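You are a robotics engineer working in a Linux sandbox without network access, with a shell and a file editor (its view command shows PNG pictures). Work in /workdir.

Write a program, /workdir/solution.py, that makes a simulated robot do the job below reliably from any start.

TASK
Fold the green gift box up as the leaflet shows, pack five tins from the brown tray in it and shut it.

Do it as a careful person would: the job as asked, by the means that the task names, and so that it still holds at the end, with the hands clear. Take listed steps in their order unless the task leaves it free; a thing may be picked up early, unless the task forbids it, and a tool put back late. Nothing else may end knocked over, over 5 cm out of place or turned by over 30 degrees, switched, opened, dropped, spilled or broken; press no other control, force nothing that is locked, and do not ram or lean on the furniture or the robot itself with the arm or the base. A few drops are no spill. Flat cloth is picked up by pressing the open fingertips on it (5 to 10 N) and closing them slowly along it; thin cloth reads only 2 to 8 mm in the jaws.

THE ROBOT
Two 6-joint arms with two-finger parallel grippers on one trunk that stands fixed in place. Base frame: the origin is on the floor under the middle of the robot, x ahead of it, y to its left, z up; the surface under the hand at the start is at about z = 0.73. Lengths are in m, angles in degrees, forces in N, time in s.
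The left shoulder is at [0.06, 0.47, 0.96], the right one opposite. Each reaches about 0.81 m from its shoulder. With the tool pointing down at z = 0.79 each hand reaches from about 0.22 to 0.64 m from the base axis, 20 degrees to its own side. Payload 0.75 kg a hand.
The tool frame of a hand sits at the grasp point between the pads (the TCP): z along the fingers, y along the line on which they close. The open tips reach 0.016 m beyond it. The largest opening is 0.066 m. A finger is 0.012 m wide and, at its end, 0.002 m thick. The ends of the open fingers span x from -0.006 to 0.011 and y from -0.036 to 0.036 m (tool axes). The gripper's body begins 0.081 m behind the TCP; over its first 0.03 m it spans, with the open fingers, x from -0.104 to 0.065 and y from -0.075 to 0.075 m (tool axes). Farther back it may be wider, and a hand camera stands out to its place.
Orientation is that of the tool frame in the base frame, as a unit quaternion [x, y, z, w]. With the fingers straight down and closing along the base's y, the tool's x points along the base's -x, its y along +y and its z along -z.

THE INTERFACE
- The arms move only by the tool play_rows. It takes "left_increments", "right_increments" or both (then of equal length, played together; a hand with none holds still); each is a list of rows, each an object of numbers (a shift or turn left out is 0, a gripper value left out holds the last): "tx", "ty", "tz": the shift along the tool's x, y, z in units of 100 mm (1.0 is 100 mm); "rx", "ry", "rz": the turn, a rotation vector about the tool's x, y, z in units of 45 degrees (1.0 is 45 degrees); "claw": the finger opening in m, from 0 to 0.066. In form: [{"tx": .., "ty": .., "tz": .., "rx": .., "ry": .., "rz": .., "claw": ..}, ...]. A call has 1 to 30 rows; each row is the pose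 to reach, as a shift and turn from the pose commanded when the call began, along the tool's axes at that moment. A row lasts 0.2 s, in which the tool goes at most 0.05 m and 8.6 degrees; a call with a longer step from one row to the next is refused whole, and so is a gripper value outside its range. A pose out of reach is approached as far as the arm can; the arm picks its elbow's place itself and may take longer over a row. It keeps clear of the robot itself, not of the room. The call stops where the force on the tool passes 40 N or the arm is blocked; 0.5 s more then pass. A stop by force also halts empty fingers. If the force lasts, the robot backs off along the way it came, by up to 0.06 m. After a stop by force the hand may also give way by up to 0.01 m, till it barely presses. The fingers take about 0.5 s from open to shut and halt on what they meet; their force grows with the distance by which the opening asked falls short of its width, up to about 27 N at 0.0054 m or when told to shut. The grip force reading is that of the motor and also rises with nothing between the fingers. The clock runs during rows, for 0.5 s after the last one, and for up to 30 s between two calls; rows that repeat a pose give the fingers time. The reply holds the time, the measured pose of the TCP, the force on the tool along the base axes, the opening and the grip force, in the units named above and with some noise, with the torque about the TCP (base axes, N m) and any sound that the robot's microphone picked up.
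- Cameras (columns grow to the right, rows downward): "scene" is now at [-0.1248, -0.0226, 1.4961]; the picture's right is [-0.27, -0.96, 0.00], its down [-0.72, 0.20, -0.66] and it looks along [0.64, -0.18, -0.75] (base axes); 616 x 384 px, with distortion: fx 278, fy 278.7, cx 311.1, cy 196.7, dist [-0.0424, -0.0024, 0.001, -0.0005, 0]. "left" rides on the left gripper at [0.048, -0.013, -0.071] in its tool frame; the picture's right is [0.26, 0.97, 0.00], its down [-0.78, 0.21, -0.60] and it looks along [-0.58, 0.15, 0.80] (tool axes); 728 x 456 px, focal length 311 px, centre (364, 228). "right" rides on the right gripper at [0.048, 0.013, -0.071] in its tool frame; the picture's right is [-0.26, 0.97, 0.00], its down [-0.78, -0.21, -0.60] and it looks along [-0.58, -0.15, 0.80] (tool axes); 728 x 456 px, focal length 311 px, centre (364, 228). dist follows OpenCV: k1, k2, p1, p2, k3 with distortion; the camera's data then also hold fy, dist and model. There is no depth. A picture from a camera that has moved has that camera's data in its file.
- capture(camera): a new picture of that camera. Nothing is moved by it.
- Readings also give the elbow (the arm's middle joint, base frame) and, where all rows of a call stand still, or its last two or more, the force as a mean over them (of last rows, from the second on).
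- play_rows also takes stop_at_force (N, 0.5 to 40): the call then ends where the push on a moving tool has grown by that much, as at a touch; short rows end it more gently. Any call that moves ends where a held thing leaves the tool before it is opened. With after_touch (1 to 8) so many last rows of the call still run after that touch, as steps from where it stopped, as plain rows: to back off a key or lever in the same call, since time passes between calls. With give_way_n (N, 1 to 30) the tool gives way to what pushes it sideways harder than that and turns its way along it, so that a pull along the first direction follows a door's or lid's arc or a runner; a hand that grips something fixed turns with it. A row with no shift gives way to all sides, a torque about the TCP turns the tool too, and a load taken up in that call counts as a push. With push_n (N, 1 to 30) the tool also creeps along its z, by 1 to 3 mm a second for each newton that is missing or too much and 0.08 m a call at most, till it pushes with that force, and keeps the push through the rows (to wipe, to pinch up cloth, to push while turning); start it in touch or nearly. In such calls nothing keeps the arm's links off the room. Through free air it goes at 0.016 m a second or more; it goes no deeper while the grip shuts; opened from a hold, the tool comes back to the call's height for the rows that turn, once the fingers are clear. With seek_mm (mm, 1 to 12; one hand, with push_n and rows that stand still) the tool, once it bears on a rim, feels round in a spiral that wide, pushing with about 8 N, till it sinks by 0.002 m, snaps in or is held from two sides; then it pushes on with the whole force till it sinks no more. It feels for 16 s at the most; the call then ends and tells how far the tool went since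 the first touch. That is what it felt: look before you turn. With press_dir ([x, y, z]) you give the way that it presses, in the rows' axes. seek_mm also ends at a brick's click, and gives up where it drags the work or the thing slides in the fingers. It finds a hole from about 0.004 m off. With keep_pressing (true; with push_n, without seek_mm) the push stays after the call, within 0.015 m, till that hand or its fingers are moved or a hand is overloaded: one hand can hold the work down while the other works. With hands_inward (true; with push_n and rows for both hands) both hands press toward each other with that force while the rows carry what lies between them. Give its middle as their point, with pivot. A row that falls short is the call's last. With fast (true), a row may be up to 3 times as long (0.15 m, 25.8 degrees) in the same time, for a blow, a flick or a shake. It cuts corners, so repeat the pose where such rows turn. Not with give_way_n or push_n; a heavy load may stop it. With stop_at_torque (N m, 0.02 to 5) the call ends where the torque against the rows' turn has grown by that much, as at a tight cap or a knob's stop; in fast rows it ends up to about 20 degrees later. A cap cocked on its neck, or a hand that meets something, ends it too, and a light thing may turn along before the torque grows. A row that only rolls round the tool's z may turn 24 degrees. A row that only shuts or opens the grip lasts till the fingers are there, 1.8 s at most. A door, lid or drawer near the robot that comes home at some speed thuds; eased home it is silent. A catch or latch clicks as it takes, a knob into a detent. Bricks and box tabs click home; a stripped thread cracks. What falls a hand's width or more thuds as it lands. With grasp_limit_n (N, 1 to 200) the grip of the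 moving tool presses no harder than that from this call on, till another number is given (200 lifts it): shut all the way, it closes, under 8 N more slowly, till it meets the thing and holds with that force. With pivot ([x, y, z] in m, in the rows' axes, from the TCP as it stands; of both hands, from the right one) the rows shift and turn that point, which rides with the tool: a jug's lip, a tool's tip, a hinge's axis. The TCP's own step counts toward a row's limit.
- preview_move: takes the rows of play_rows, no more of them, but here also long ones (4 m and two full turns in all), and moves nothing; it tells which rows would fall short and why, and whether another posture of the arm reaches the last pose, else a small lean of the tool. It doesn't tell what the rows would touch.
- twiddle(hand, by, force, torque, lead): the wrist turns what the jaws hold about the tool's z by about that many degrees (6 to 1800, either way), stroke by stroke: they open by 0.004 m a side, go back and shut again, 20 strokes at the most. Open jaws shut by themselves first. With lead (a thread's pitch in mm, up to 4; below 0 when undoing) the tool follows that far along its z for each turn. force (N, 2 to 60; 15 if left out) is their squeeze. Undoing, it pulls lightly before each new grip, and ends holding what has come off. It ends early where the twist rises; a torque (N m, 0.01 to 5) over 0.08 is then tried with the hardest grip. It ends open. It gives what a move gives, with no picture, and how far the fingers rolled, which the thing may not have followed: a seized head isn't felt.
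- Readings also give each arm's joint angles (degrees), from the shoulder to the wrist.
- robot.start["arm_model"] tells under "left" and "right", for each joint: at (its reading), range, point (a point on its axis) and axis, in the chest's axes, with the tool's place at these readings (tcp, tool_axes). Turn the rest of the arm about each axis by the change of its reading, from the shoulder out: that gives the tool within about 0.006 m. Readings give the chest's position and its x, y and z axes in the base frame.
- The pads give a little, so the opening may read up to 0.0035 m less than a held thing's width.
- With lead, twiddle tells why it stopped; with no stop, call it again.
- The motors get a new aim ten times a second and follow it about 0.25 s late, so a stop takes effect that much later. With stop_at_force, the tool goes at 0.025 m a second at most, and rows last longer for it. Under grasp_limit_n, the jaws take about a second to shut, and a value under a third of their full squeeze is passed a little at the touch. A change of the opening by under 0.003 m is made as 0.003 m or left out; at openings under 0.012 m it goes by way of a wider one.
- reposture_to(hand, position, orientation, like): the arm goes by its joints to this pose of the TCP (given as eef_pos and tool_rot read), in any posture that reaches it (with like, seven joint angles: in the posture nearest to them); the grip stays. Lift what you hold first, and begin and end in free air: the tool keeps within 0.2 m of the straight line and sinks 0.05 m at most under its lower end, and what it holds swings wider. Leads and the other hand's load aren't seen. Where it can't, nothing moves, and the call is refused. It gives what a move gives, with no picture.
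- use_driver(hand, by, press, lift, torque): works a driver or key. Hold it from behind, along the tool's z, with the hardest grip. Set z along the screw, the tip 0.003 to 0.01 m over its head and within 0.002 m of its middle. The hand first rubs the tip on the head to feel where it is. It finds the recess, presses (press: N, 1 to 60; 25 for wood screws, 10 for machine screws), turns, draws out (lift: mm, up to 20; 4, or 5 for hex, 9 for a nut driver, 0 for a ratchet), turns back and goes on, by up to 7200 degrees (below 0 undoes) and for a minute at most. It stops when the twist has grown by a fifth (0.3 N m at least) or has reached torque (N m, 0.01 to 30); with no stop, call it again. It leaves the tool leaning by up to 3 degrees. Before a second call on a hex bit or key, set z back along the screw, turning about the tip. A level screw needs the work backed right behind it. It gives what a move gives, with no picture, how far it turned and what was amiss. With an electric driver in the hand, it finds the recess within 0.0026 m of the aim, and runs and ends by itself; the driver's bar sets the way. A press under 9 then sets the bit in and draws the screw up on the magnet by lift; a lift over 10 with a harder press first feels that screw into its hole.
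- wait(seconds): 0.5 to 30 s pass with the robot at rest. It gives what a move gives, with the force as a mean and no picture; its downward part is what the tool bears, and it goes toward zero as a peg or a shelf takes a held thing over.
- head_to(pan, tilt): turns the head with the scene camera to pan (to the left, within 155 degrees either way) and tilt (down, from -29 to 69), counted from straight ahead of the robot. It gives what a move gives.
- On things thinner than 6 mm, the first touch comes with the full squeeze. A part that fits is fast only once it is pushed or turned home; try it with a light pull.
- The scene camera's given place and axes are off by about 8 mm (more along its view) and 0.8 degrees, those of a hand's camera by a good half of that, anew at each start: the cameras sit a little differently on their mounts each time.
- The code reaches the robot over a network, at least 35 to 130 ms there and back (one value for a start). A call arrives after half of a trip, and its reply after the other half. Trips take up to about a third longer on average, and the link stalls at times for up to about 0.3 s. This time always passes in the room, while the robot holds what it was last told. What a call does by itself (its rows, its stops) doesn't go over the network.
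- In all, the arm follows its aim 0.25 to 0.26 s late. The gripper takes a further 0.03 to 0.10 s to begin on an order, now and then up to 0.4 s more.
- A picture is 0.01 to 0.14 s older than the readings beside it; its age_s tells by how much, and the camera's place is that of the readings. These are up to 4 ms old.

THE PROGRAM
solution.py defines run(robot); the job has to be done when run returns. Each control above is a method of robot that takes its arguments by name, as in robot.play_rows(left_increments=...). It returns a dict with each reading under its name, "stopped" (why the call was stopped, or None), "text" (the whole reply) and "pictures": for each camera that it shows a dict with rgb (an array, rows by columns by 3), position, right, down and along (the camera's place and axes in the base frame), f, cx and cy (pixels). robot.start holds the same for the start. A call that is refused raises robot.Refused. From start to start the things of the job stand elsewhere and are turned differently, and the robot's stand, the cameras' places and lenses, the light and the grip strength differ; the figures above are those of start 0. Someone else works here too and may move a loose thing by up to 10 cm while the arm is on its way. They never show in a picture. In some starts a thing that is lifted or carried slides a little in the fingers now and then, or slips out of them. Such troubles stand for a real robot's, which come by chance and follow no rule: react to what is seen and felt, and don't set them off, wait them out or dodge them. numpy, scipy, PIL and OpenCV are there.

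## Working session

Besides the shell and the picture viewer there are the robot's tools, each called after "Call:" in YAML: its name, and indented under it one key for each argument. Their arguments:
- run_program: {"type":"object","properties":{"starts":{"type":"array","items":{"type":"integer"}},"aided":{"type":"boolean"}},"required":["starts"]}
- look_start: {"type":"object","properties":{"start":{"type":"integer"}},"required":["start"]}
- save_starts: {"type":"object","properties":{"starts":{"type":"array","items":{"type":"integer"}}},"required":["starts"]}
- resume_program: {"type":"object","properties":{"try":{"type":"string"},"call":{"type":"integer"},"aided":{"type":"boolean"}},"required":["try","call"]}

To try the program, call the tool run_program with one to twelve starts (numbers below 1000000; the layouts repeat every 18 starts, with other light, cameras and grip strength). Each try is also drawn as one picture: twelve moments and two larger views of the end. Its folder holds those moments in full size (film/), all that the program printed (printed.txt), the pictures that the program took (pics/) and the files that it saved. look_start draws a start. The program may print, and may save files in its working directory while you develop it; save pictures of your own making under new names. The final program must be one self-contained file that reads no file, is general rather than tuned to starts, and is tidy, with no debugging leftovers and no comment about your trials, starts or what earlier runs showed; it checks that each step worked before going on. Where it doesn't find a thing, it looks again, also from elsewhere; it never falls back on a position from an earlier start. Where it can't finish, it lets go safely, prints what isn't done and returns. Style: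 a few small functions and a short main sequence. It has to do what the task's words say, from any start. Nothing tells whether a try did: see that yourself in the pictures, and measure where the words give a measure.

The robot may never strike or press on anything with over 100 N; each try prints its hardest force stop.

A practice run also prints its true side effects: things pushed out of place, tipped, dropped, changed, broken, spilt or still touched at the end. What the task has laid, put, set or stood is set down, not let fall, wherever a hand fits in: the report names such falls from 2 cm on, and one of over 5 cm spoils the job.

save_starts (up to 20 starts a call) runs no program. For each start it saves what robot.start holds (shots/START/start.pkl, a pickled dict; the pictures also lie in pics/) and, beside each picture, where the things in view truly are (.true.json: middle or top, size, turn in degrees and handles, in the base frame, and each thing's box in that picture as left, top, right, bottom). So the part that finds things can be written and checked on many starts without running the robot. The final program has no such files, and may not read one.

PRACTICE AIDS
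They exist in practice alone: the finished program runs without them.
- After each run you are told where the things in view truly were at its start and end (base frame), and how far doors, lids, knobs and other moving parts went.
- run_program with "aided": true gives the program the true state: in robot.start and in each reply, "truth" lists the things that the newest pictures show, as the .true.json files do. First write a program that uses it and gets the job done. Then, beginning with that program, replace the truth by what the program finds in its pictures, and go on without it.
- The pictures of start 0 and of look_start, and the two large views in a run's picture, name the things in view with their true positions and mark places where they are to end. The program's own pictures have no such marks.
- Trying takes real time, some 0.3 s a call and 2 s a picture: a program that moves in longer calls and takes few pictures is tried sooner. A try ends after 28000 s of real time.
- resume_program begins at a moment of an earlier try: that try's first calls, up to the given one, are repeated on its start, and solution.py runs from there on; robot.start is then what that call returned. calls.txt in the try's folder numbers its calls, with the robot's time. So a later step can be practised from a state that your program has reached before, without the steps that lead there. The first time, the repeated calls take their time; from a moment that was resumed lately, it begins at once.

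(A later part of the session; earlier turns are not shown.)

Call:
run_program:
  starts: [180,181,182,183,184,185,186,187,188,189,192,194]

```text
start 180: the program ran to its end; ended at 1311 s after 700 calls; force stops 0; side effects: none; picture: runs/075_start180/film.png
truly, at the start (base frame, m): green gift box middle [0.358, 0.21, 0.731], turned -11.0 degrees; tin middle [0.418, -0.11, 0.749], turned 71.0 degrees; green gift box inside top [0.358, 0.212, 0.733], turned -11.0 degrees; tin middle [0.46, -0.168, 0.749], turned 46.0 degrees; tin middle [0.346, -0.117, 0.749], turned 121.0 degrees; tin middle [0.388, -0.175, 0.749], turned 96.0 degrees; tin middle [0.316, -0.182, 0.749], turned 146.0 degrees; brown tray middle [0.385, -0.144, 0.737], turned 96.0 degrees; green gift box inner wall middle [0.324, 0.04, 0.731], turned to 0.0 degrees (shut 90.0, open 0.0); green gift box front wall middle [0.335, 0.095, 0.731], turned to -0.0 degrees (shut 90.0, open 0.0); green gift box wall top middle [0.329, 0.068, 0.731], turned to -0.0 degrees (shut 90.0, open 0.0); green gift box right front ear middle [0.444, 0.073, 0.731], turned to -0.0 degrees (shut 90.0, open 0.0); green gift box left front ear middle [0.226, 0.117, 0.731], turned to -0.0 degrees (shut 90.0, open 0.0); green gift box left side middle [0.249, 0.232, 0.731], turned to 0.0 degrees (shut 90.0, open 0.0); green gift box right side middle [0.468, 0.188, 0.731], turned to 0.0 degrees (shut 90.0, open 0.0); green gift box back wall middle [0.381, 0.324, 0.731], turned to -0.0 degrees (shut 90.0, open 0.0)
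truly, at the end (base frame, m): green gift box middle [0.332, 0.085, 0.731], turned -20.0 degrees; tin middle [0.371, 0.113, 0.745], turned 21.0 degrees; green gift box inside top [0.332, 0.086, 0.733], turned -20.0 degrees; tin middle [0.314, 0.134, 0.745], turned 178.0 degrees; tin middle [0.327, 0.085, 0.745], turned 11.0 degrees; tin middle [0.34, 0.035, 0.745], turned 32.0 degrees; tin middle [0.292, 0.058, 0.745], turned -136.0 degrees; yellow t-shirt middle [0.533, 0.785, 0.741], its own corners (two of the hem, then the upper outer ends) [[0.643, 0.813, 0.743], [0.642, 0.737, 0.738], [0.563, 0.719, 0.739], [0.562, 0.848, 0.741]], the middle of its top edge [0.645, 0.79, 0.739], 28% lying open
truly, parts that move: green gift box inner wall turns from 90 (shut) to 0 (open) degrees: 0 at the start, 0 to 122.4 on the way, 89.9 at the end; green gift box front wall turns from 90 (shut) to 0 (open) degrees: -0 at the start, -1.7 to 91.1 on the way, 89.4 at the end; green gift box wall top turns from 90 (shut) to 0 (open) degrees: -0 at the start, -1.4 to 90.9 on the way, 89.3 at the end; green gift box right front ear turns from 90 (shut) to 0 (open) degrees: -0 at the start, -2.1 to 139.9 on the way, 89.6 at the end; green gift box left front ear turns from 90 (shut) to 0 (open) degrees: -0 at the start, -0 to 139.3 on the way, 89.6 at the end; green gift box left side turns from 90 (shut) to 0 (open) degrees: 0 at the start, 0 to 133.7 on the way, 89.5 at the end; green gift box right side turns from 90 (shut) to 0 (open) degrees: 0 at the start, 0 to 136 on the way, 89.5 at the end; green gift box back wall turns from 90 (shut) to 0 (open) degrees: -0 at the start, -0.9 to 36.6 on the way, 36.1 at the end
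The box is folded, packed and shut.

start 181: the program ran to its end; ended at 1284 s after 676 calls; force stops 0; side effects: none; picture: runs/075_start181/film.png
truly, at the start (base frame, m): green gift box middle [0.382, 0.29, 0.731], turned -17.0 degrees; tin middle [0.446, -0.112, 0.749], turned -122.0 degrees; green gift box inside top [0.383, 0.292, 0.733], turned -17.0 degrees; tin middle [0.383, -0.146, 0.749], turned -147.0 degrees; tin middle [0.508, -0.149, 0.749], turned -72.0 degrees; tin middle [0.385, -0.074, 0.749], turned -172.0 degrees; tin middle [0.444, -0.183, 0.749], turned -97.0 degrees; green gift box inner wall middle [0.332, 0.125, 0.731], turned to 0.0 degrees (shut 90.0, open 0.0); green gift box wall top middle [0.34, 0.151, 0.731], turned to -0.0 degrees (shut 90.0, open 0.0); green gift box front wall middle [0.348, 0.179, 0.731], turned to -0.0 degrees (shut 90.0, open 0.0); green gift box left front ear middle [0.241, 0.21, 0.731], turned to -0.0 degrees (shut 90.0, open 0.0); green gift box right front ear middle [0.455, 0.146, 0.731], turned to -0.0 degrees (shut 90.0, open 0.0); green gift box left side middle [0.275, 0.323, 0.731], turned to 0.0 degrees (shut 90.0, open 0.0); green gift box right side middle [0.489, 0.258, 0.731], turned to 0.0 degrees (shut 90.0, open 0.0); brown tray middle [0.43, -0.138, 0.737], turned -122.0 degrees; green gift box back wall middle [0.416, 0.402, 0.731], turned to -0.0 degrees (shut 90.0, open 0.0)
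truly, at the end (base frame, m): tin middle [0.445, 0.142, 0.745], turned -94.0 degrees; tin middle [0.383, 0.148, 0.745], turned -150.0 degrees; tin middle [0.409, 0.104, 0.745], turned 157.0 degrees; tin middle [0.433, 0.058, 0.745], turned -85.0 degrees; tin middle [0.371, 0.066, 0.745], turned -107.0 degrees
truly, parts that move: green gift box inner wall turns from 90 (shut) to 0 (open) degrees: 0 at the start, 0 to 123.2 on the way, 87.5 at the end; green gift box wall top turns from 90 (shut) to 0 (open) degrees: -0 at the start, -1.3 to 93.9 on the way, 91.7 at the end; green gift box front wall turns from 90 (shut) to 0 (open) degrees: -0 at the start, -1.6 to 90.9 on the way, 89.4 at the end; green gift box left front ear turns from 90 (shut) to 0 (open) degrees: -0 at the start, -0.1 to 139.9 on the way, 89.6 at the end; green gift box right front ear turns from 90 (shut) to 0 (open) degrees: -0 at the start, -1.2 to 139.9 on the way, 89.6 at the end; green gift box left side turns from 90 (shut) to 0 (open) degrees: 0 at the start, 0 to 133.7 on the way, 89.6 at the end; green gift box right side turns from 90 (shut) to 0 (open) degrees: 0 at the start, 0 to 135.2 on the way, 89.6 at the end; green gift box back wall turns from 90 (shut) to 0 (open) degrees: -0 at the start, -0.8 to 88 on the way, 88 at the end
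The box is folded, packed and shut.

start 182: the program ran to its end; ended at 1423 s after 791 calls; force stops 0; side effects: tin was let fall 4 cm into its place; picture: runs/075_start182/film.png
truly, at the start (base frame, m): green gift box middle [0.305, 0.266, 0.731], turned 18.0 degrees; tin middle [0.3, -0.11, 0.749], turned 88.0 degrees; green gift box inside top [0.304, 0.267, 0.733], turned 18.0 degrees; tin middle [0.367, -0.215, 0.749], turned 13.0 degrees; tin middle [0.364, -0.143, 0.749], turned 38.0 degrees; tin middle [0.239, -0.148, 0.749], turned 113.0 degrees; tin middle [0.303, -0.182, 0.749], turned 63.0 degrees; green gift box wall top middle [0.35, 0.128, 0.731], turned to -0.0 degrees (shut 90.0, open 0.0); green gift box inner wall middle [0.358, 0.101, 0.731], turned to 0.0 degrees (shut 90.0, open 0.0); green gift box front wall middle [0.341, 0.155, 0.731], turned to -0.0 degrees (shut 90.0, open 0.0); green gift box right front ear middle [0.447, 0.188, 0.731], turned to -0.0 degrees (shut 90.0, open 0.0); green gift box left front ear middle [0.235, 0.119, 0.731], turned to -0.0 degrees (shut 90.0, open 0.0); green gift box right side middle [0.411, 0.3, 0.731], turned to 0.0 degrees (shut 90.0, open 0.0); green gift box left side middle [0.199, 0.231, 0.731], turned to 0.0 degrees (shut 90.0, open 0.0); gift box leaflet middle [0.668, 0.25, 0.863], turned -98.0 degrees; brown tray middle [0.317, -0.154, 0.737], turned 63.0 degrees
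truly, at the end (base frame, m): tin middle [0.45, 0.14, 0.745], turned 89.0 degrees; tin middle [0.391, 0.144, 0.745], turned -18.0 degrees; tin middle [0.434, 0.054, 0.745], turned 19.0 degrees; tin middle [0.375, 0.066, 0.745], turned 54.0 degrees; tin middle [0.423, 0.099, 0.745], turned -103.0 degrees; yellow t-shirt middle [0.533, 0.785, 0.741], its own corners (two of the hem, then the upper outer ends) [[0.643, 0.813, 0.743], [0.642, 0.737, 0.738], [0.563, 0.719, 0.739], [0.563, 0.848, 0.741]], the middle of its top edge [0.645, 0.79, 0.739], 28% lying open
truly, parts that move: green gift box wall top turns from 90 (shut) to 0 (open) degrees: -0 at the start, -1.5 to 91 on the way, 89.4 at the end; green gift box inner wall turns from 90 (shut) to 0 (open) degrees: 0 at the start, 0 to 123.1 on the way, 89.8 at the end; green gift box front wall turns from 90 (shut) to 0 (open) degrees: -0 at the start, -4.5 to 91.5 on the way, 89.4 at the end; green gift box right front ear turns from 90 (shut) to 0 (open) degrees: -0 at the start, -0.9 to 138.3 on the way, 89.6 at the end; green gift box left front ear turns from 90 (shut) to 0 (open) degrees: -0 at the start, -0.9 to 140.1 on the way, 89.6 at the end; green gift box right side turns from 90 (shut) to 0 (open) degrees: 0 at the start, 0 to 132.3 on the way, 89.5 at the end; green gift box left side turns from 90 (shut) to 0 (open) degrees: 0 at the start, 0 to 135 on the way, 89.5 at the end; green gift box right lid wing turns from 90 (shut) to 0 (open) degrees: 0 at the start, 0 to 154.8 on the way, 90.2 at the end
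The box is folded, packed and shut.

start 183: the program ran to its end; ended at 1293 s after 701 calls; force stops 0; side effects: none; picture: runs/075_start183/film.png
truly, at the start (base frame, m): green gift box middle [0.41, 0.059, 0.731], turned -3.0 degrees; tin middle [0.452, -0.301, 0.749], turned 127.0 degrees; green gift box inside top [0.41, 0.061, 0.733], turned -3.0 degrees; tin middle [0.509, -0.257, 0.749], turned 77.0 degrees; tin middle [0.395, -0.344, 0.749], turned 177.0 degrees; tin middle [0.443, -0.23, 0.749], turned 102.0 degrees; tin middle [0.386, -0.273, 0.749], turned 152.0 degrees; green gift box left front ear middle [0.292, -0.052, 0.731], turned to -0.0 degrees (shut 90.0, open 0.0); green gift box left side middle [0.299, 0.066, 0.731], turned to 0.0 degrees (shut 90.0, open 0.0); green gift box front wall middle [0.403, -0.058, 0.731], turned to -0.0 degrees (shut 90.0, open 0.0); green gift box wall top middle [0.401, -0.086, 0.731], turned to -0.0 degrees (shut 90.0, open 0.0); green gift box inner wall middle [0.4, -0.114, 0.731], turned to 0.0 degrees (shut 90.0, open 0.0); green gift box left back ear middle [0.306, 0.182, 0.731], turned to 0.0 degrees (shut 90.0, open 0.0); green gift box back wall middle [0.417, 0.175, 0.731], turned to -0.0 degrees (shut 90.0, open 0.0); green gift box right front ear middle [0.514, -0.065, 0.731], turned to -0.0 degrees (shut 90.0, open 0.0); brown tray middle [0.433, -0.276, 0.737], turned 127.0 degrees
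truly, at the end (base frame, m): green gift box middle [0.375, 0.057, 0.731], turned -6.0 degrees; tin middle [0.414, 0.096, 0.745], turned 106.0 degrees; green gift box inside top [0.375, 0.059, 0.733], turned -6.0 degrees; tin middle [0.351, 0.105, 0.745], turned 126.0 degrees; tin middle [0.378, 0.058, 0.745], turned 96.0 degrees; tin middle [0.403, 0.012, 0.745], turned 116.0 degrees; tin middle [0.342, 0.02, 0.745], turned -178.0 degrees; yellow t-shirt middle [0.583, 0.635, 0.741], its own corners (two of the hem, then the upper outer ends) [[0.693, 0.663, 0.743], [0.692, 0.587, 0.738], [0.613, 0.569, 0.739], [0.613, 0.698, 0.741]], the middle of its top edge [0.695, 0.64, 0.739], 28% lying open; brown tray middle [0.433, -0.276, 0.737], turned 127.0 degrees
truly, parts that move: green gift box left front ear turns from 90 (shut) to 0 (open) degrees: -0 at the start, -1.9 to 139.2 on the way, 89.6 at the end; green gift box left side turns from 90 (shut) to 0 (open) degrees: 0 at the start, 0 to 135.9 on the way, 89.5 at the end; green gift box front wall turns from 90 (shut) to 0 (open) degrees: -0 at the start, -0.5 to 91.7 on the way, 89.4 at the end; green gift box wall top turns from 90 (shut) to 0 (open) degrees: -0 at the start, -1.2 to 90.7 on the way, 89.1 at the end; green gift box inner wall turns from 90 (shut) to 0 (open) degrees: 0 at the start, -0.2 to 122.9 on the way, 90.1 at the end; green gift box left back ear turns from 90 (shut) to 0 (open) degrees: 0 at the start, -2 to 139.9 on the way, 84.1 at the end; green gift box back wall turns from 90 (shut) to 0 (open) degrees: -0 at the start, -1.4 to 83.3 on the way, 32.6 at the end; green gift box right front ear turns from 90 (shut) to 0 (open) degrees: -0 at the start, -1.5 to 139.6 on the way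, 89.6 at the end
The box is folded, packed and shut.

start 184: the program ran to its end; ended at 1252 s after 651 calls; force stops 0; side effects: none; picture: runs/075_start184/film.png
truly, at the start (base frame, m): green gift box middle [0.402, 0.28, 0.731], turned 21.0 degrees; tin middle [0.353, -0.18, 0.749], turned -165.0 degrees; green gift box inside top [0.401, 0.282, 0.733], turned 21.0 degrees; tin middle [0.365, -0.109, 0.749], turned 145.0 degrees; tin middle [0.433, -0.084, 0.749], turned 120.0 degrees; tin middle [0.421, -0.155, 0.749], turned 170.0 degrees; tin middle [0.408, -0.226, 0.749], turned -140.0 degrees; brown tray middle [0.39, -0.15, 0.737], turned 170.0 degrees; green gift box left side middle [0.298, 0.239, 0.731], turned to 0.0 degrees (shut 90.0, open 0.0); green gift box left front ear middle [0.341, 0.13, 0.731], turned to -0.0 degrees (shut 90.0, open 0.0); green gift box front wall middle [0.444, 0.171, 0.731], turned to -0.0 degrees (shut 90.0, open 0.0); green gift box wall top middle [0.455, 0.145, 0.731], turned to -0.0 degrees (shut 90.0, open 0.0); green gift box inner wall middle [0.465, 0.119, 0.731], turned to 0.0 degrees (shut 90.0, open 0.0); green gift box left back ear middle [0.256, 0.348, 0.731], turned to 0.0 degrees (shut 90.0, open 0.0); green gift box back wall middle [0.359, 0.389, 0.731], turned to -0.0 degrees (shut 90.0, open 0.0); green gift box right side middle [0.506, 0.321, 0.731], turned to 0.0 degrees (shut 90.0, open 0.0)
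truly, at the end (base frame, m): green gift box middle [0.375, 0.094, 0.731], turned -10.0 degrees; yellow t-shirt middle [0.583, 0.785, 0.741], its own corners (two of the hem, then the upper outer ends) [[0.693, 0.813, 0.743], [0.692, 0.737, 0.738], [0.613, 0.719, 0.739], [0.613, 0.848, 0.741]], the middle of its top edge [0.695, 0.79, 0.739], 28% lying open
truly, parts that move: green gift box left side turns from 90 (shut) to 0 (open) degrees: 0 at the start, 0 to 132.8 on the way, 89.6 at the end; green gift box left front ear turns from 90 (shut) to 0 (open) degrees: -0 at the start, -0.3 to 139.5 on the way, 89.6 at the end; green gift box front wall turns from 90 (shut) to 0 (open) degrees: -0 at the start, -2.4 to 91.2 on the way, 89.4 at the end; green gift box wall top turns from 90 (shut) to 0 (open) degrees: -0 at the start, -1.4 to 94.9 on the way, 92.2 at the end; green gift box inner wall turns from 90 (shut) to 0 (open) degrees: 0 at the start, 0 to 122.6 on the way, 87 at the end; green gift box left back ear turns from 90 (shut) to 0 (open) degrees: 0 at the start, 0 to 139.9 on the way, 89.5 at the end; green gift box back wall turns from 90 (shut) to 0 (open) degrees: -0 at the start, -0.6 to 89.6 on the way, 88.1 at the end; green gift box right side turns from 90 (shut) to 0 (open) degrees: 0 at the start, 0 to 134.9 on the way, 89.6 at the end
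The box is folded, packed and shut.

start 185: the program ran to its end; ended at 1363 s after 734 calls; force stops 0; side effects: none; picture: runs/075_start185/film.png
truly, at the start (base frame, m): green gift box middle [0.356, 0.345, 0.731], turned 27.0 degrees; tin middle [0.418, 0.015, 0.749], turned 20.0 degrees; green gift box inside top [0.355, 0.346, 0.733], turned 27.0 degrees; tin middle [0.382, -0.047, 0.749], turned -30.0 degrees; tin middle [0.418, -0.109, 0.749], turned -55.0 degrees; tin middle [0.346, -0.11, 0.749], turned -80.0 degrees; tin middle [0.454, -0.047, 0.749], turned -5.0 degrees; green gift box front wall middle [0.408, 0.24, 0.731], turned to -0.0 degrees (shut 90.0, open 0.0); green gift box wall top middle [0.421, 0.215, 0.731], turned to -0.0 degrees (shut 90.0, open 0.0); green gift box left front ear middle [0.309, 0.19, 0.731], turned to -0.0 degrees (shut 90.0, open 0.0); green gift box inner wall middle [0.433, 0.19, 0.731], turned to 0.0 degrees (shut 90.0, open 0.0); green gift box left side middle [0.256, 0.295, 0.731], turned to 0.0 degrees (shut 90.0, open 0.0); green gift box right front ear middle [0.508, 0.289, 0.731], turned to -0.0 degrees (shut 90.0, open 0.0); green gift box right side middle [0.456, 0.395, 0.731], turned to 0.0 degrees (shut 90.0, open 0.0); green gift box back wall middle [0.304, 0.449, 0.731], turned to -0.0 degrees (shut 90.0, open 0.0); gift box leaflet middle [0.698, 0.224, 0.863], turned -96.0 degrees
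truly, at the end (base frame, m): tin middle [0.313, 0.159, 0.745], turned 93.0 degrees; tin middle [0.351, 0.125, 0.745], turned -87.0 degrees; tin middle [0.288, 0.115, 0.745], turned -47.0 degrees
truly, parts that move: green gift box front wall turns from 90 (shut) to 0 (open) degrees: -0 at the start, -0.8 to 91.2 on the way, 89.4 at the end; green gift box wall top turns from 90 (shut) to 0 (open) degrees: -0 at the start, -1.5 to 93.4 on the way, 91.3 at the end; green gift box left front ear turns from 90 (shut) to 0 (open) degrees: -0 at the start, -0 to 139.4 on the way, 89.6 at the end; green gift box inner wall turns from 90 (shut) to 0 (open) degrees: 0 at the start, 0 to 122.6 on the way, 87.8 at the end; green gift box left side turns from 90 (shut) to 0 (open) degrees: 0 at the start, 0 to 132.1 on the way, 89.6 at the end; green gift box right front ear turns from 90 (shut) to 0 (open) degrees: -0 at the start, -1.5 to 140 on the way, 89.6 at the end; green gift box right side turns from 90 (shut) to 0 (open) degrees: 0 at the start, 0 to 134.4 on the way, 89.6 at the end; green gift box back wall turns from 90 (shut) to 0 (open) degrees: -0 at the start, -0.8 to 90.5 on the way, 87.6 at the end
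The box is folded, packed and shut.

start 186: the program ran to its end; ended at 1425 s after 758 calls; force stops 0; side effects: none; picture: runs/075_start186/film.png
truly, at the start (base frame, m): green gift box middle [0.412, 0.057, 0.731], turned 32.0 degrees; tin middle [0.395, -0.256, 0.749], turned 43.0 degrees; green gift box inside top [0.412, 0.059, 0.733], turned 32.0 degrees; tin middle [0.356, -0.196, 0.749], turned 68.0 degrees; tin middle [0.324, -0.26, 0.749], turned 93.0 degrees; tin middle [0.252, -0.264, 0.749], turned 143.0 degrees; tin middle [0.284, -0.2, 0.749], turned 118.0 degrees; green gift box left side middle [0.318, -0.002, 0.731], turned to 0.0 degrees (shut 90.0, open 0.0); green gift box left front ear middle [0.38, -0.102, 0.731], turned to -0.0 degrees (shut 90.0, open 0.0); green gift box left back ear middle [0.256, 0.097, 0.731], turned to 0.0 degrees (shut 90.0, open 0.0); green gift box front wall middle [0.474, -0.042, 0.731], turned to -0.0 degrees (shut 90.0, open 0.0); green gift box back wall middle [0.35, 0.156, 0.731], turned to -0.0 degrees (shut 90.0, open 0.0); green gift box wall top middle [0.489, -0.066, 0.731], turned to -0.0 degrees (shut 90.0, open 0.0); green gift box right side middle [0.507, 0.116, 0.731], turned to 0.0 degrees (shut 90.0, open 0.0); green gift box inner wall middle [0.504, -0.09, 0.731], turned to 0.0 degrees (shut 90.0, open 0.0); brown tray middle [0.322, -0.229, 0.737], turned 93.0 degrees
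truly, at the end (base frame, m): green gift box middle [0.363, 0.05, 0.731], turned -19.0 degrees; tin middle [0.406, 0.078, 0.745], turned 31.0 degrees; green gift box inside top [0.364, 0.051, 0.733], turned -19.0 degrees; tin middle [0.352, 0.097, 0.745], turned 111.0 degrees; tin middle [0.364, 0.046, 0.745], turned 5.0 degrees; tin middle [0.38, -0.001, 0.745], turned 25.0 degrees; yellow t-shirt middle [0.583, 0.635, 0.741], its own corners (two of the hem, then the upper outer ends) [[0.693, 0.663, 0.743], [0.692, 0.587, 0.738], [0.613, 0.569, 0.739], [0.613, 0.698, 0.741]], the middle of its top edge [0.695, 0.64, 0.739], 28% lying open; brown tray middle [0.322, -0.229, 0.737], turned 93.0 degrees
truly, parts that move: green gift box left side turns from 90 (shut) to 0 (open) degrees: 0 at the start, 0 to 135.8 on the way, 89.5 at the end; green gift box left front ear turns from 90 (shut) to 0 (open) degrees: -0 at the start, -1.8 to 139.7 on the way, 89.6 at the end; green gift box left back ear turns from 90 (shut) to 0 (open) degrees: 0 at the start, -1.9 to 140 on the way, 83.7 at the end; green gift box front wall turns from 90 (shut) to 0 (open) degrees: -0 at the start, -0.4 to 91.5 on the way, 89.5 at the end; green gift box back wall turns from 90 (shut) to 0 (open) degrees: -0 at the start, -2 to 35 on the way, 32.7 at the end; green gift box wall top turns from 90 (shut) to 0 (open) degrees: -0 at the start, -1.5 to 84.4 on the way, 84.1 at the end; green gift box right side turns from 90 (shut) to 0 (open) degrees: 0 at the start, 0 to 135.3 on the way, 89.5 at the end; green gift box inner wall turns from 90 (shut) to 0 (open) degrees: 0 at the start, 0 to 125.1 on the way, 95 at the end
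The box is folded, packed and shut.

start 187: the program ran to its end; ended at 1362 s after 732 calls; force stops 1, the hardest at 40 N; side effects: none; picture: runs/075_start187/film.png
truly, at the start (base frame, m): green gift box middle [0.421, 0.257, 0.731], turned -15.0 degrees; tin middle [0.37, -0.096, 0.749], turned 147.0 degrees; green gift box inside top [0.422, 0.259, 0.733], turned -15.0 degrees; tin middle [0.513, -0.078, 0.749], turned 47.0 degrees; tin middle [0.441, -0.087, 0.749], turned 97.0 degrees; tin middle [0.398, -0.03, 0.749], turned 122.0 degrees; tin middle [0.469, -0.021, 0.749], turned 72.0 degrees; brown tray middle [0.437, -0.056, 0.737], turned 97.0 degrees; green gift box left front ear middle [0.284, 0.172, 0.731], turned to -0.0 degrees (shut 90.0, open 0.0); green gift box front wall middle [0.391, 0.144, 0.731], turned to -0.0 degrees (shut 90.0, open 0.0); green gift box wall top middle [0.384, 0.117, 0.731], turned to -0.0 degrees (shut 90.0, open 0.0); green gift box inner wall middle [0.377, 0.09, 0.731], turned to 0.0 degrees (shut 90.0, open 0.0); green gift box left side middle [0.313, 0.286, 0.731], turned to 0.0 degrees (shut 90.0, open 0.0); green gift box right front ear middle [0.499, 0.115, 0.731], turned to -0.0 degrees (shut 90.0, open 0.0); green gift box right side middle [0.529, 0.228, 0.731], turned to 0.0 degrees (shut 90.0, open 0.0); green gift box left back ear middle [0.343, 0.398, 0.731], turned to 0.0 degrees (shut 90.0, open 0.0)
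truly, at the end (base frame, m): tin middle [0.356, 0.187, 0.745], turned 50.0 degrees; tin middle [0.296, 0.195, 0.745], turned 76.0 degrees; tin middle [0.321, 0.148, 0.745], turned 136.0 degrees; tin middle [0.345, 0.103, 0.745], turned 86.0 degrees; tin middle [0.285, 0.11, 0.745], turned 52.0 degrees; green gift box back wall middle [0.329, 0.24, 0.757], turned to 89.1 degrees (shut 90.0, open 0.0)
truly, parts that move: green gift box left front ear turns from 90 (shut) to 0 (open) degrees: -0 at the start, -0.1 to 139.1 on the way, 89.6 at the end; green gift box front wall turns from 90 (shut) to 0 (open) degrees: -0 at the start, -0.8 to 91.5 on the way, 89.4 at the end; green gift box wall top turns from 90 (shut) to 0 (open) degrees: -0 at the start, -1.2 to 91 on the way, 89.3 at the end; green gift box inner wall turns from 90 (shut) to 0 (open) degrees: 0 at the start, 0 to 134.4 on the way, 89.8 at the end; green gift box left side turns from 90 (shut) to 0 (open) degrees: 0 at the start, 0 to 133.5 on the way, 89.5 at the end; green gift box right front ear turns from 90 (shut) to 0 (open) degrees: -0 at the start, -1 to 139.8 on the way, 89.6 at the end; green gift box right side turns from 90 (shut) to 0 (open) degrees: 0 at the start, 0 to 132.8 on the way, 89.5 at the end; green gift box left back ear turns from 90 (shut) to 0 (open) degrees: 0 at the start, -0.1 to 139.7 on the way, 84.3 at the end
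The box is folded, packed and shut.

start 188: the program ran to its end; ended at 1372 s after 771 calls; force stops 2, the hardest at 40 N; side effects: none; picture: runs/075_start188/film.png
truly, at the start (base frame, m): green gift box middle [0.388, 0.129, 0.731], turned 12.0 degrees; tin middle [0.299, -0.215, 0.749], turned 33.0 degrees; green gift box inside top [0.388, 0.131, 0.733], turned 12.0 degrees; tin middle [0.279, -0.284, 0.749], turned -17.0 degrees; tin middle [0.258, -0.353, 0.749], turned -67.0 degrees; tin middle [0.327, -0.336, 0.749], turned -42.0 degrees; tin middle [0.348, -0.267, 0.749], turned 8.0 degrees; green gift box left front ear middle [0.304, -0.009, 0.731], turned to -0.0 degrees (shut 90.0, open 0.0); green gift box front wall middle [0.413, 0.015, 0.731], turned to -0.0 degrees (shut 90.0, open 0.0); green gift box wall top middle [0.419, -0.012, 0.731], turned to -0.0 degrees (shut 90.0, open 0.0); green gift box inner wall middle [0.425, -0.04, 0.731], turned to 0.0 degrees (shut 90.0, open 0.0); brown tray middle [0.308, -0.293, 0.737], turned -17.0 degrees; green gift box left side middle [0.279, 0.105, 0.731], turned to 0.0 degrees (shut 90.0, open 0.0); green gift box right front ear middle [0.522, 0.039, 0.731], turned to -0.0 degrees (shut 90.0, open 0.0); green gift box right side middle [0.497, 0.153, 0.731], turned to 0.0 degrees (shut 90.0, open 0.0); green gift box left back ear middle [0.254, 0.219, 0.731], turned to 0.0 degrees (shut 90.0, open 0.0)
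truly, at the end (base frame, m): green gift box middle [0.353, 0.061, 0.731], turned -4.0 degrees; tin middle [0.39, 0.1, 0.745], turned 7.0 degrees; green gift box inside top [0.353, 0.062, 0.733], turned -4.0 degrees; tin middle [0.329, 0.104, 0.745], turned -17.0 degrees; tin middle [0.356, 0.063, 0.745], turned -72.0 degrees; tin middle [0.382, 0.014, 0.745], turned -83.0 degrees; tin middle [0.321, 0.021, 0.745], turned -137.0 degrees; brown tray middle [0.308, -0.293, 0.737], turned -17.0 degrees; yellow t-shirt middle [0.583, 0.635, 0.741], its own corners (two of the hem, then the upper outer ends) [[0.693, 0.663, 0.743], [0.692, 0.587, 0.738], [0.613, 0.569, 0.739], [0.613, 0.698, 0.741]], the middle of its top edge [0.695, 0.64, 0.739], 28% lying open
truly, parts that move: green gift box left front ear turns from 90 (shut) to 0 (open) degrees: -0 at the start, -0.1 to 139.9 on the way, 89.6 at the end; green gift box front wall turns from 90 (shut) to 0 (open) degrees: -0 at the start, -0.9 to 92.5 on the way, 89.4 at the end; green gift box wall top turns from 90 (shut) to 0 (open) degrees: -0 at the start, -1.3 to 93.2 on the way, 90.6 at the end; green gift box inner wall turns from 90 (shut) to 0 (open) degrees: 0 at the start, 0 to 124.9 on the way, 88.5 at the end; green gift box left side turns from 90 (shut) to 0 (open) degrees: 0 at the start, 0 to 133.7 on the way, 89.5 at the end; green gift box right front ear turns from 90 (shut) to 0 (open) degrees: -0 at the start, -0.3 to 137.8 on the way, 89.6 at the end; green gift box right side turns from 90 (shut) to 0 (open) degrees: 0 at the start, 0 to 132.5 on the way, 89.5 at the end; green gift box left back ear turns from 90 (shut) to 0 (open) degrees: 0 at the start, -0.1 to 140 on the way, 84.5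 at the end
Setback: the right arm: stopped in row 1 (right hand): the force on the tool passed its limit at 40 N (the readings are from after the stop); the commanded pose is now the measured one
The box is folded, packed and shut.

start 189: the program ran to its end; ended at 891 s after 511 calls; force stops 2, the hardest at 40 N; side effects: none; picture: runs/075_start189/film.png
truly, at the start (base frame, m): green gift box middle [0.327, 0.263, 0.731], turned 4.0 degrees; tin middle [0.373, -0.025, 0.749], turned 28.0 degrees; green gift box inside top [0.327, 0.265, 0.733], turned 4.0 degrees; tin middle [0.345, -0.091, 0.749], turned -22.0 degrees; tin middle [0.417, -0.082, 0.749], turned 3.0 degrees; tin middle [0.389, -0.148, 0.749], turned -47.0 degrees; tin middle [0.318, -0.158, 0.749], turned -72.0 degrees; green gift box front wall middle [0.335, 0.147, 0.731], turned to -0.0 degrees (shut 90.0, open 0.0); green gift box wall top middle [0.337, 0.118, 0.731], turned to -0.0 degrees (shut 90.0, open 0.0); green gift box right front ear middle [0.446, 0.153, 0.731], turned to -0.0 degrees (shut 90.0, open 0.0); green gift box inner wall middle [0.339, 0.09, 0.731], turned to 0.0 degrees (shut 90.0, open 0.0); brown tray middle [0.374, -0.103, 0.737], turned -22.0 degrees; green gift box right side middle [0.439, 0.271, 0.731], turned to 0.0 degrees (shut 90.0, open 0.0); green gift box left front ear middle [0.224, 0.138, 0.731], turned to -0.0 degrees (shut 90.0, open 0.0); green gift box left side middle [0.216, 0.256, 0.731], turned to 0.0 degrees (shut 90.0, open 0.0); gift box leaflet middle [0.643, 0.288, 0.863], turned -109.0 degrees
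truly, at the end (base frame, m): green gift box middle [0.338, 0.188, 0.732], turned 25.0 degrees; tin middle [0.353, -0.018, 0.754], turned 20.0 degrees; green gift box inside top [0.337, 0.189, 0.733], turned 25.0 degrees; tin middle [0.345, -0.091, 0.749], turned -22.0 degrees; tin middle [0.416, -0.082, 0.749], turned 3.0 degrees; tin middle [0.389, -0.148, 0.749], turned -47.0 degrees; tin middle [0.318, -0.158, 0.749], turned -72.0 degrees; green gift box right lid wing middle [0.334, 0.441, 0.732], turned to 0.6 degrees (shut 90.0, open 0.0); green gift box lid flap middle [0.198, 0.493, 0.732], turned to 0.0 degrees (shut 90.0, open 0.0); green gift box lid middle [0.243, 0.395, 0.731], turned to 0.0 degrees (shut 90.0, open 0.0); green gift box right back ear middle [0.358, 0.298, 0.761], turned to 83.1 degrees (shut 90.0, open 0.0); green gift box back wall middle [0.289, 0.294, 0.731], turned to -0.0 degrees (shut 90.0, open 0.0); green gift box left lid wing middle [0.149, 0.356, 0.732], turned to 0.2 degrees (shut 90.0, open 0.0); yellow t-shirt middle [0.533, 0.785, 0.741], its own corners (two of the hem, then the upper outer ends) [[0.643, 0.813, 0.743], [0.642, 0.737, 0.738], [0.563, 0.719, 0.739], [0.562, 0.848, 0.741]], the middle of its top edge [0.645, 0.79, 0.739], 28% lying open; green gift box left back ear middle [0.241, 0.245, 0.762], turned to 82.7 degrees (shut 90.0, open 0.0); green gift box right side middle [0.421, 0.226, 0.756], turned to 79.4 degrees (shut 90.0, open 0.0)
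truly, parts that move: green gift box front wall turns from 90 (shut) to 0 (open) degrees: -0 at the start, -1.2 to 91.5 on the way, 52.1 at the end; green gift box wall top turns from 90 (shut) to 0 (open) degrees: -0 at the start, -1.5 to 41.6 on the way, 7.4 at the end; green gift box right front ear turns from 90 (shut) to 0 (open) degrees: -0 at the start, -1 to 140 on the way, 83.5 at the end; green gift box inner wall turns from 90 (shut) to 0 (open) degrees: 0 at the start, 0 to 136.5 on the way, 76.5 at the end; green gift box right side turns from 90 (shut) to 0 (open) degrees: 0 at the start, 0 to 134.7 on the way, 79.4 at the end; green gift box left front ear turns from 90 (shut) to 0 (open) degrees: -0 at the start, -0 to 139.7 on the way, 83.3 at the end; green gift box left side turns from 90 (shut) to 0 (open) degrees: 0 at the start, 0 to 132.6 on the way, 78.4 at the end; green gift box lid flap turns from 90 (shut) to 0 (open) degrees: 0 at the start, 0 to 0 on the way, 0 at the end
Setback: the front wall is not between the fingers
Setback: the right arm: stopped in row 1 (right hand): the force on the tool passed its limit at 40 N (the readings are from after the stop); the commanded pose is now the measured one
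Setback: the front wall is not between the fingers
Setback: the front wall is not between the fingers
Not done: locking the front wall, raising the lid's wings, raising the lid's flap, raising the back wall, packing the tins, shutting the lid

start 192: the program ran to its end; ended at 1351 s after 713 calls; force stops 0; side effects: none; picture: runs/075_start192/film.png
truly, at the start (base frame, m): green gift box middle [0.374, 0.223, 0.731], turned -5.0 degrees; tin middle [0.414, -0.203, 0.749], turned 0.0 degrees; green gift box inside top [0.374, 0.224, 0.733], turned -5.0 degrees; tin middle [0.304, -0.11, 0.749], turned 100.0 degrees; tin middle [0.372, -0.086, 0.749], turned 75.0 degrees; tin middle [0.359, -0.157, 0.749], turned 50.0 degrees; tin middle [0.426, -0.133, 0.749], turned 25.0 degrees; green gift box front wall middle [0.363, 0.106, 0.731], turned to -0.0 degrees (shut 90.0, open 0.0); brown tray middle [0.379, -0.133, 0.737], turned 50.0 degrees; green gift box wall top middle [0.361, 0.078, 0.731], turned to -0.0 degrees (shut 90.0, open 0.0); green gift box inner wall middle [0.358, 0.05, 0.731], turned to 0.0 degrees (shut 90.0, open 0.0); green gift box left front ear middle [0.252, 0.116, 0.731], turned to -0.0 degrees (shut 90.0, open 0.0); green gift box left side middle [0.262, 0.233, 0.731], turned to 0.0 degrees (shut 90.0, open 0.0); green gift box right front ear middle [0.474, 0.096, 0.731], turned to -0.0 degrees (shut 90.0, open 0.0); green gift box right side middle [0.485, 0.213, 0.731], turned to 0.0 degrees (shut 90.0, open 0.0); green gift box back wall middle [0.384, 0.339, 0.731], turned to -0.0 degrees (shut 90.0, open 0.0)
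truly, at the end (base frame, m): tin middle [0.438, 0.149, 0.745], turned 43.0 degrees; tin middle [0.373, 0.164, 0.745], turned 98.0 degrees; tin middle [0.396, 0.115, 0.745], turned 7.0 degrees; tin middle [0.417, 0.068, 0.745], turned 2.0 degrees; tin middle [0.356, 0.078, 0.745], turned -32.0 degrees
truly, parts that move: green gift box front wall turns from 90 (shut) to 0 (open) degrees: -0 at the start, -1.1 to 92 on the way, 89.4 at the end; green gift box wall top turns from 90 (shut) to 0 (open) degrees: -0 at the start, -1.3 to 87.7 on the way, 86.1 at the end; green gift box inner wall turns from 90 (shut) to 0 (open) degrees: 0 at the start, 0 to 124.6 on the way, 93.1 at the end; green gift box left front ear turns from 90 (shut) to 0 (open) degrees: -0 at the start, -1.4 to 139.2 on the way, 89.6 at the end; green gift box left side turns from 90 (shut) to 0 (open) degrees: 0 at the start, 0 to 135.4 on the way, 89.6 at the end; green gift box right front ear turns from 90 (shut) to 0 (open) degrees: -0 at the start, -1.7 to 139.5 on the way, 89.6 at the end; green gift box right side turns from 90 (shut) to 0 (open) degrees: 0 at the start, 0 to 135.6 on the way, 89.6 at the end; green gift box back wall turns from 90 (shut) to 0 (open) degrees: -0 at the start, -0.7 to 87.9 on the way, 87.9 at the end
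The box is folded, packed and shut.

start 194: the program ran to its end; ended at 1406 s after 780 calls; force stops 0; side effects: none; picture: runs/075_start194/film.png
truly, at the start (base frame, m): green gift box middle [0.34, 0.113, 0.731], turned 22.0 degrees; tin middle [0.41, -0.277, 0.749], turned -34.0 degrees; green gift box inside top [0.339, 0.114, 0.733], turned 22.0 degrees; tin middle [0.421, -0.206, 0.749], turned 16.0 degrees; tin middle [0.354, -0.231, 0.749], turned -9.0 degrees; tin middle [0.343, -0.302, 0.749], turned -59.0 degrees; tin middle [0.366, -0.16, 0.749], turned 41.0 degrees; green gift box front wall middle [0.384, 0.005, 0.731], turned to -0.0 degrees (shut 90.0, open 0.0); green gift box wall top middle [0.395, -0.022, 0.731], turned to -0.0 degrees (shut 90.0, open 0.0); brown tray middle [0.385, -0.236, 0.737], turned -9.0 degrees; green gift box inner wall middle [0.405, -0.048, 0.731], turned to 0.0 degrees (shut 90.0, open 0.0); green gift box left front ear middle [0.281, -0.038, 0.731], turned to -0.0 degrees (shut 90.0, open 0.0); green gift box left side middle [0.236, 0.071, 0.731], turned to 0.0 degrees (shut 90.0, open 0.0); green gift box right front ear middle [0.487, 0.046, 0.731], turned to -0.0 degrees (shut 90.0, open 0.0); green gift box right side middle [0.443, 0.155, 0.731], turned to 0.0 degrees (shut 90.0, open 0.0); green gift box back wall middle [0.296, 0.221, 0.731], turned to -0.0 degrees (shut 90.0, open 0.0)
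truly, at the end (base frame, m): green gift box middle [0.378, 0.051, 0.731], turned -8.0 degrees; tin middle [0.414, 0.087, 0.745], turned -16.0 degrees; green gift box inside top [0.378, 0.053, 0.733], turned -8.0 degrees; tin middle [0.35, 0.094, 0.745], turned -13.0 degrees; tin middle [0.375, 0.049, 0.745], turned -38.0 degrees; tin middle [0.403, 0.001, 0.745], turned -62.0 degrees; tin middle [0.34, 0.011, 0.745], turned -58.0 degrees; yellow t-shirt middle [0.533, 0.635, 0.741], its own corners (two of the hem, then the upper outer ends) [[0.643, 0.663, 0.743], [0.642, 0.587, 0.738], [0.563, 0.569, 0.739], [0.562, 0.698, 0.741]], the middle of its top edge [0.645, 0.64, 0.739], 28% lying open; brown tray middle [0.385, -0.236, 0.737], turned -9.0 degrees
truly, parts that move: green gift box front wall turns from 90 (shut) to 0 (open) degrees: -0 at the start, -0.7 to 91 on the way, 89.4 at the end; green gift box wall top turns from 90 (shut) to 0 (open) degrees: -0 at the start, -1.8 to 85.6 on the way, 85.4 at the end; green gift box inner wall turns from 90 (shut) to 0 (open) degrees: 0 at the start, -0.1 to 122.8 on the way, 93.7 at the end; green gift box left front ear turns from 90 (shut) to 0 (open) degrees: -0 at the start, -0.8 to 139.5 on the way, 89.6 at the end; green gift box left side turns from 90 (shut) to 0 (open) degrees: 0 at the start, 0 to 134.8 on the way, 89.5 at the end; green gift box right front ear turns from 90 (shut) to 0 (open) degrees: -0 at the start, -0.7 to 139.2 on the way, 89.6 at the end; green gift box right side turns from 90 (shut) to 0 (open) degrees: 0 at the start, 0 to 134.7 on the way, 89.5 at the end; green gift box back wall turns from 90 (shut) to 0 (open) degrees: -0 at the start, -2.1 to 34.4 on the way, 34 at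 the end
The box is folded, packed and shut.
```

```bash
cd /workdir; ls runs/075_start189 runs/075_start189/film; ls runs/075_start189/pics | wc -l; ls runs/075_start189/pics | tail -5; tail -3 runs/075_start189/calls.txt | cut -c1-300; python3 -c "
import cv2;print(cv2.imread('runs/075_start189/film.png').shape)"
```

```text
runs/075_start189:
calls.txt
film
film.png
pics
printed.txt
solution.py

runs/075_start189/film:
00_0s.png
01_86s.png
02_160s.png
03_335s.png
04_415s.png
05_503s.png
06_608s.png
07_668s.png
08_713s.png
09_764s.png
10_829s.png
11_891s.png
258
508_scene.png
514_right.json
514_right.png
515_scene.json
515_scene.png
509 883.4 s play_rows
510 885.1 s play_rows
511 891.1 s play_rows
(1000, 1280, 3)
```

View /workdir/runs/075_start189/film.png

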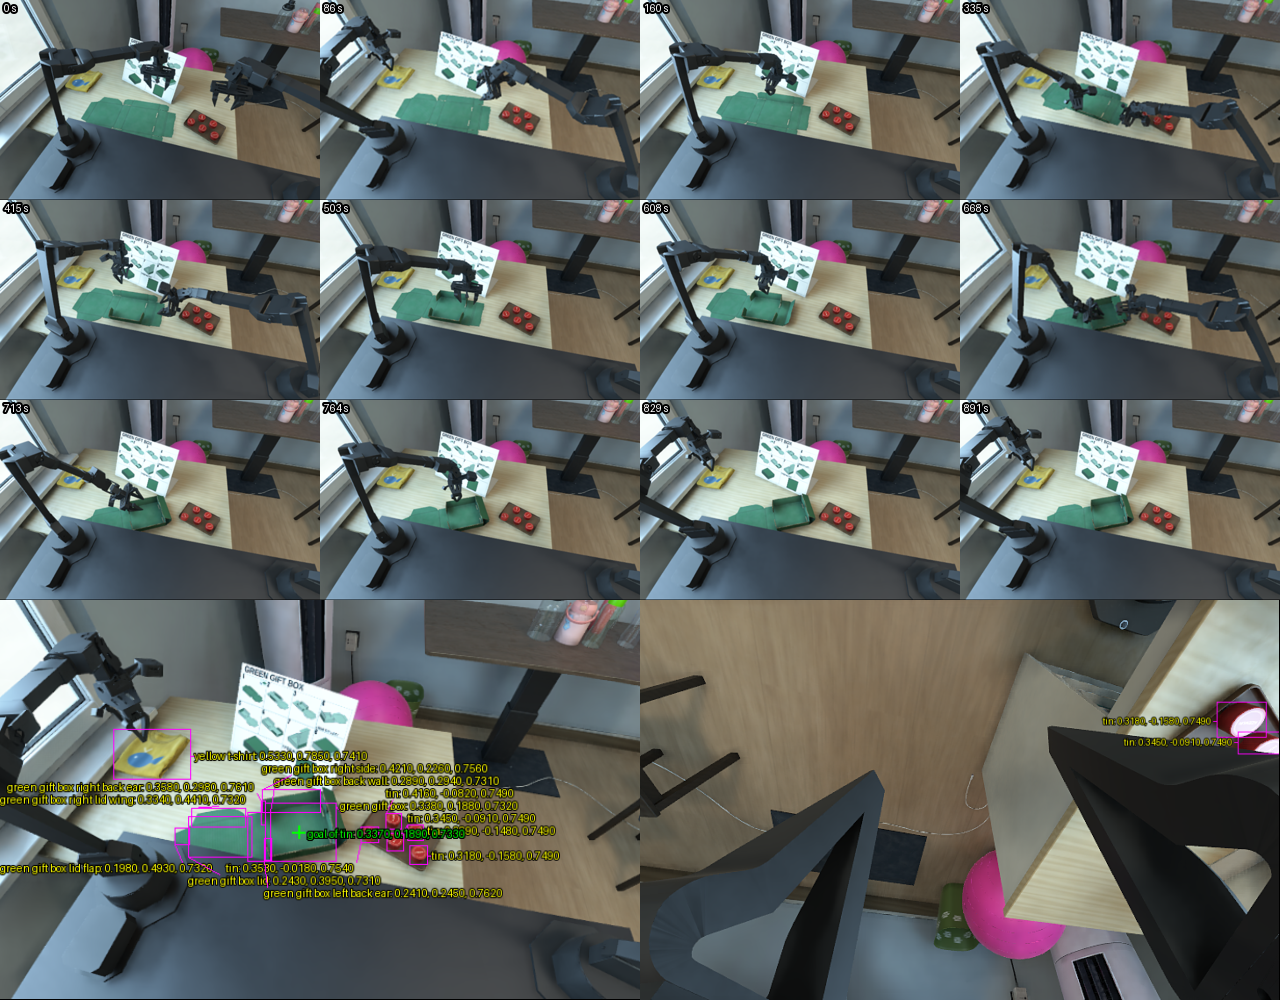

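```bash
cd /workdir; cat > tmp/ends.py <<'EOF'
import sys,glob,cv2,numpy as np
ims=[]
for d in sorted(glob.glob(f'/workdir/runs/{int(sys.argv[1]):03d}_*')):
    f=sorted(glob.glob(d+'/pics/*_right.png'),key=lambda f:int(f.split('/')[-1].split('_')[0]))[-1]
    im=np.ascontiguousarray(cv2.imread(f)[::-1,::-1]); im=cv2.resize(im,(364,228),interpolation=cv2.INTER_AREA)
    cv2.putText(im,d.split('start')[-1],(4,16),0,0.55,(0,255,255),2); ims.append(im)
ims+=[ims[0]*0]*(-len(ims)%4)
cv2.imwrite('/workdir/tmp/a.jpg',np.vstack([np.hstack(ims[i:i+4]) for i in range(0,len(ims),4)]))
EOF
python3 tmp/ends.py 75; awk '$2>560 && $2<900{printf "%s:%s%s ", $1,int($2),substr($3,1,1)}' runs/075_start189/calls.txt
```

```text
293:560s 294:561s 295:562s 296:563s 297:564s 298:565s 299:565s 300:568s 301:569s 302:569s 303:571s 304:572s 305:573s 306:574s 307:580s 308:582s 309:584s 310:585s 311:586s 312:588s 313:588s 314:588s 315:592s 316:593s 317:595s 318:597s 319:598s 320:599s 321:600s 322:601s 323:601s 324:607s 325:607s 326:607s 327:610s 328:611s 329:613s 330:615s 331:616s 332:616s 333:616s 334:622s 335:622s 336:622s 337:624s 338:626s 339:626s 340:627s 341:633s 342:633s 343:634s 344:636s 345:637s 346:638s 347:639s 348:640s 349:641s 350:643s 351:644s 352:645s 353:651s 354:653s 355:654s 356:657s 357:659s 358:660s 359:662s 360:663s 361:664s 362:665s 363:666s 364:667s 365:669s 366:669s 367:670s 368:672s 369:672s 370:673s 371:675s 372:675s 373:676s 374:678s 375:679s 376:679s 377:681s 378:682s 379:682s 380:684s 381:685s 382:686s 383:687s 384:689s 385:695s 386:697s 387:703s 388:703s 389:708s 390:708s 391:708s 392:712s 393:712s 394:712s 395:715s 396:716s 397:717s 398:717s 399:718s 400:724s 401:724s 402:724s 403:727s 404:729s 405:730s 406:731s 407:732s 408:733s 409:734s 410:735s 411:736s 412:737s 413:738s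 414:740s 415:745s 416:747s 417:753s 418:753s 419:758s 420:758s 421:758s 422:763s 423:764s 424:764s 425:766s 426:767s 427:769s 428:770s 429:771s 430:771s 431:771s 432:777s 433:778s 434:778s 435:780s 436:781s 437:782s 438:783s 439:788s 440:788s 441:788s 442:790s 443:793s 444:794s 445:794s 446:795s 447:796s 448:797s 449:798s 450:799s 451:800s 452:801s 453:802s 454:802s 455:804s 456:805s 457:806s 458:806s 459:807s 460:808s 461:809s 462:810s 463:811s 464:812s 465:813s 466:816s 467:821s 468:823s 469:829s 470:829s 471:833s 472:833s 473:834s 474:838s 475:838s 476:838s 477:840s 478:842s 479:842s 480:843s 481:849s 482:849s 483:849s 484:851s 485:854s 486:855s 487:856s 488:858s 489:858s 490:860s 491:861s 492:861s 493:862s 494:863s 495:864s 496:865s 497:866s 498:867s 499:868s 500:868s 501:869s 502:870s 503:871s 504:872s 505:873s 506:874s 507:876s 508:878s 509:883s 510:885s 511:891s 
```

View /workdir/tmp/a.jpg

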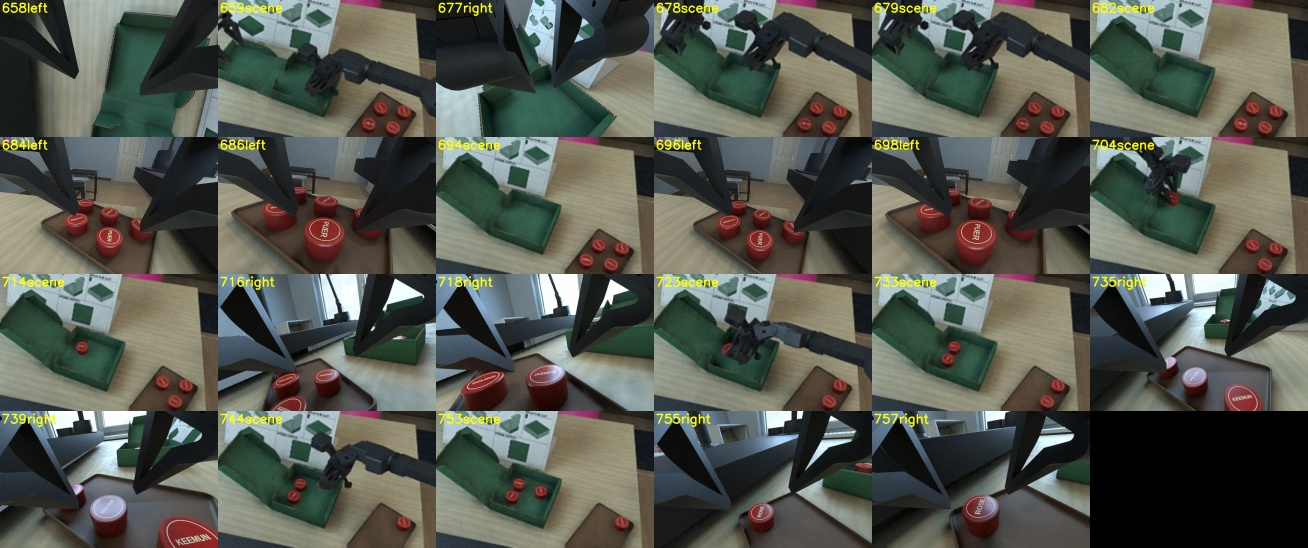

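```bash
cd /workdir; cat > tmp/pm.py <<'EOF'
import sys,glob,cv2,numpy as np
# pm.py cols scale run n0 n1 [cam]
ims=[]; r=sys.argv[3]
for f in sorted(glob.glob(f'/workdir/runs/{r}/pics/*.png')):
    n,c=f.split('/')[-1][:-4].split('_')
    if int(sys.argv[4])<=int(n)<=int(sys.argv[5]) and (len(sys.argv)<7 or c in sys.argv[6]):
        im=cv2.imread(f)
        if c!='scene': im=np.ascontiguousarray(im[::-1,::-1])
        else: im=im[110:260,220:460]
        im=cv2.resize(im,(728,456)); cv2.putText(im,n+c,(5,40),0,1.4,(0,255,255),3); ims.append(im)
c,sc=int(sys.argv[1]),float(sys.argv[2])
ims=[cv2.resize(i,None,fx=sc,fy=sc,interpolation=cv2.INTER_AREA) for i in ims]; ims+=[ims[0]*0]*(-len(ims)%c)
cv2.imwrite('/workdir/tmp/a.jpg',np.vstack([np.hstack(ims[i:i+c]) for i in range(0,len(ims),c)]))
EOF
ls runs/075_start182/pics | grep png | tail -42 | sed 's/.png//' | tr '\n' ' '; python3 tmp/pm.py 6 0.3 075_start182 655 760
```

```text
640_left 641_scene 647_left 648_scene 651_right 652_scene 658_left 659_scene 677_right 678_scene 679_scene 682_scene 684_left 686_left 694_scene 696_left 698_left 704_scene 714_scene 716_right 718_right 723_scene 733_scene 735_right 739_right 744_scene 753_scene 755_right 757_right 762_scene 772_scene 774_right 777_right 785_scene 786_scene 788_right 789_scene 799_right 800_scene 819_scene 821_right 822_scene 
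```

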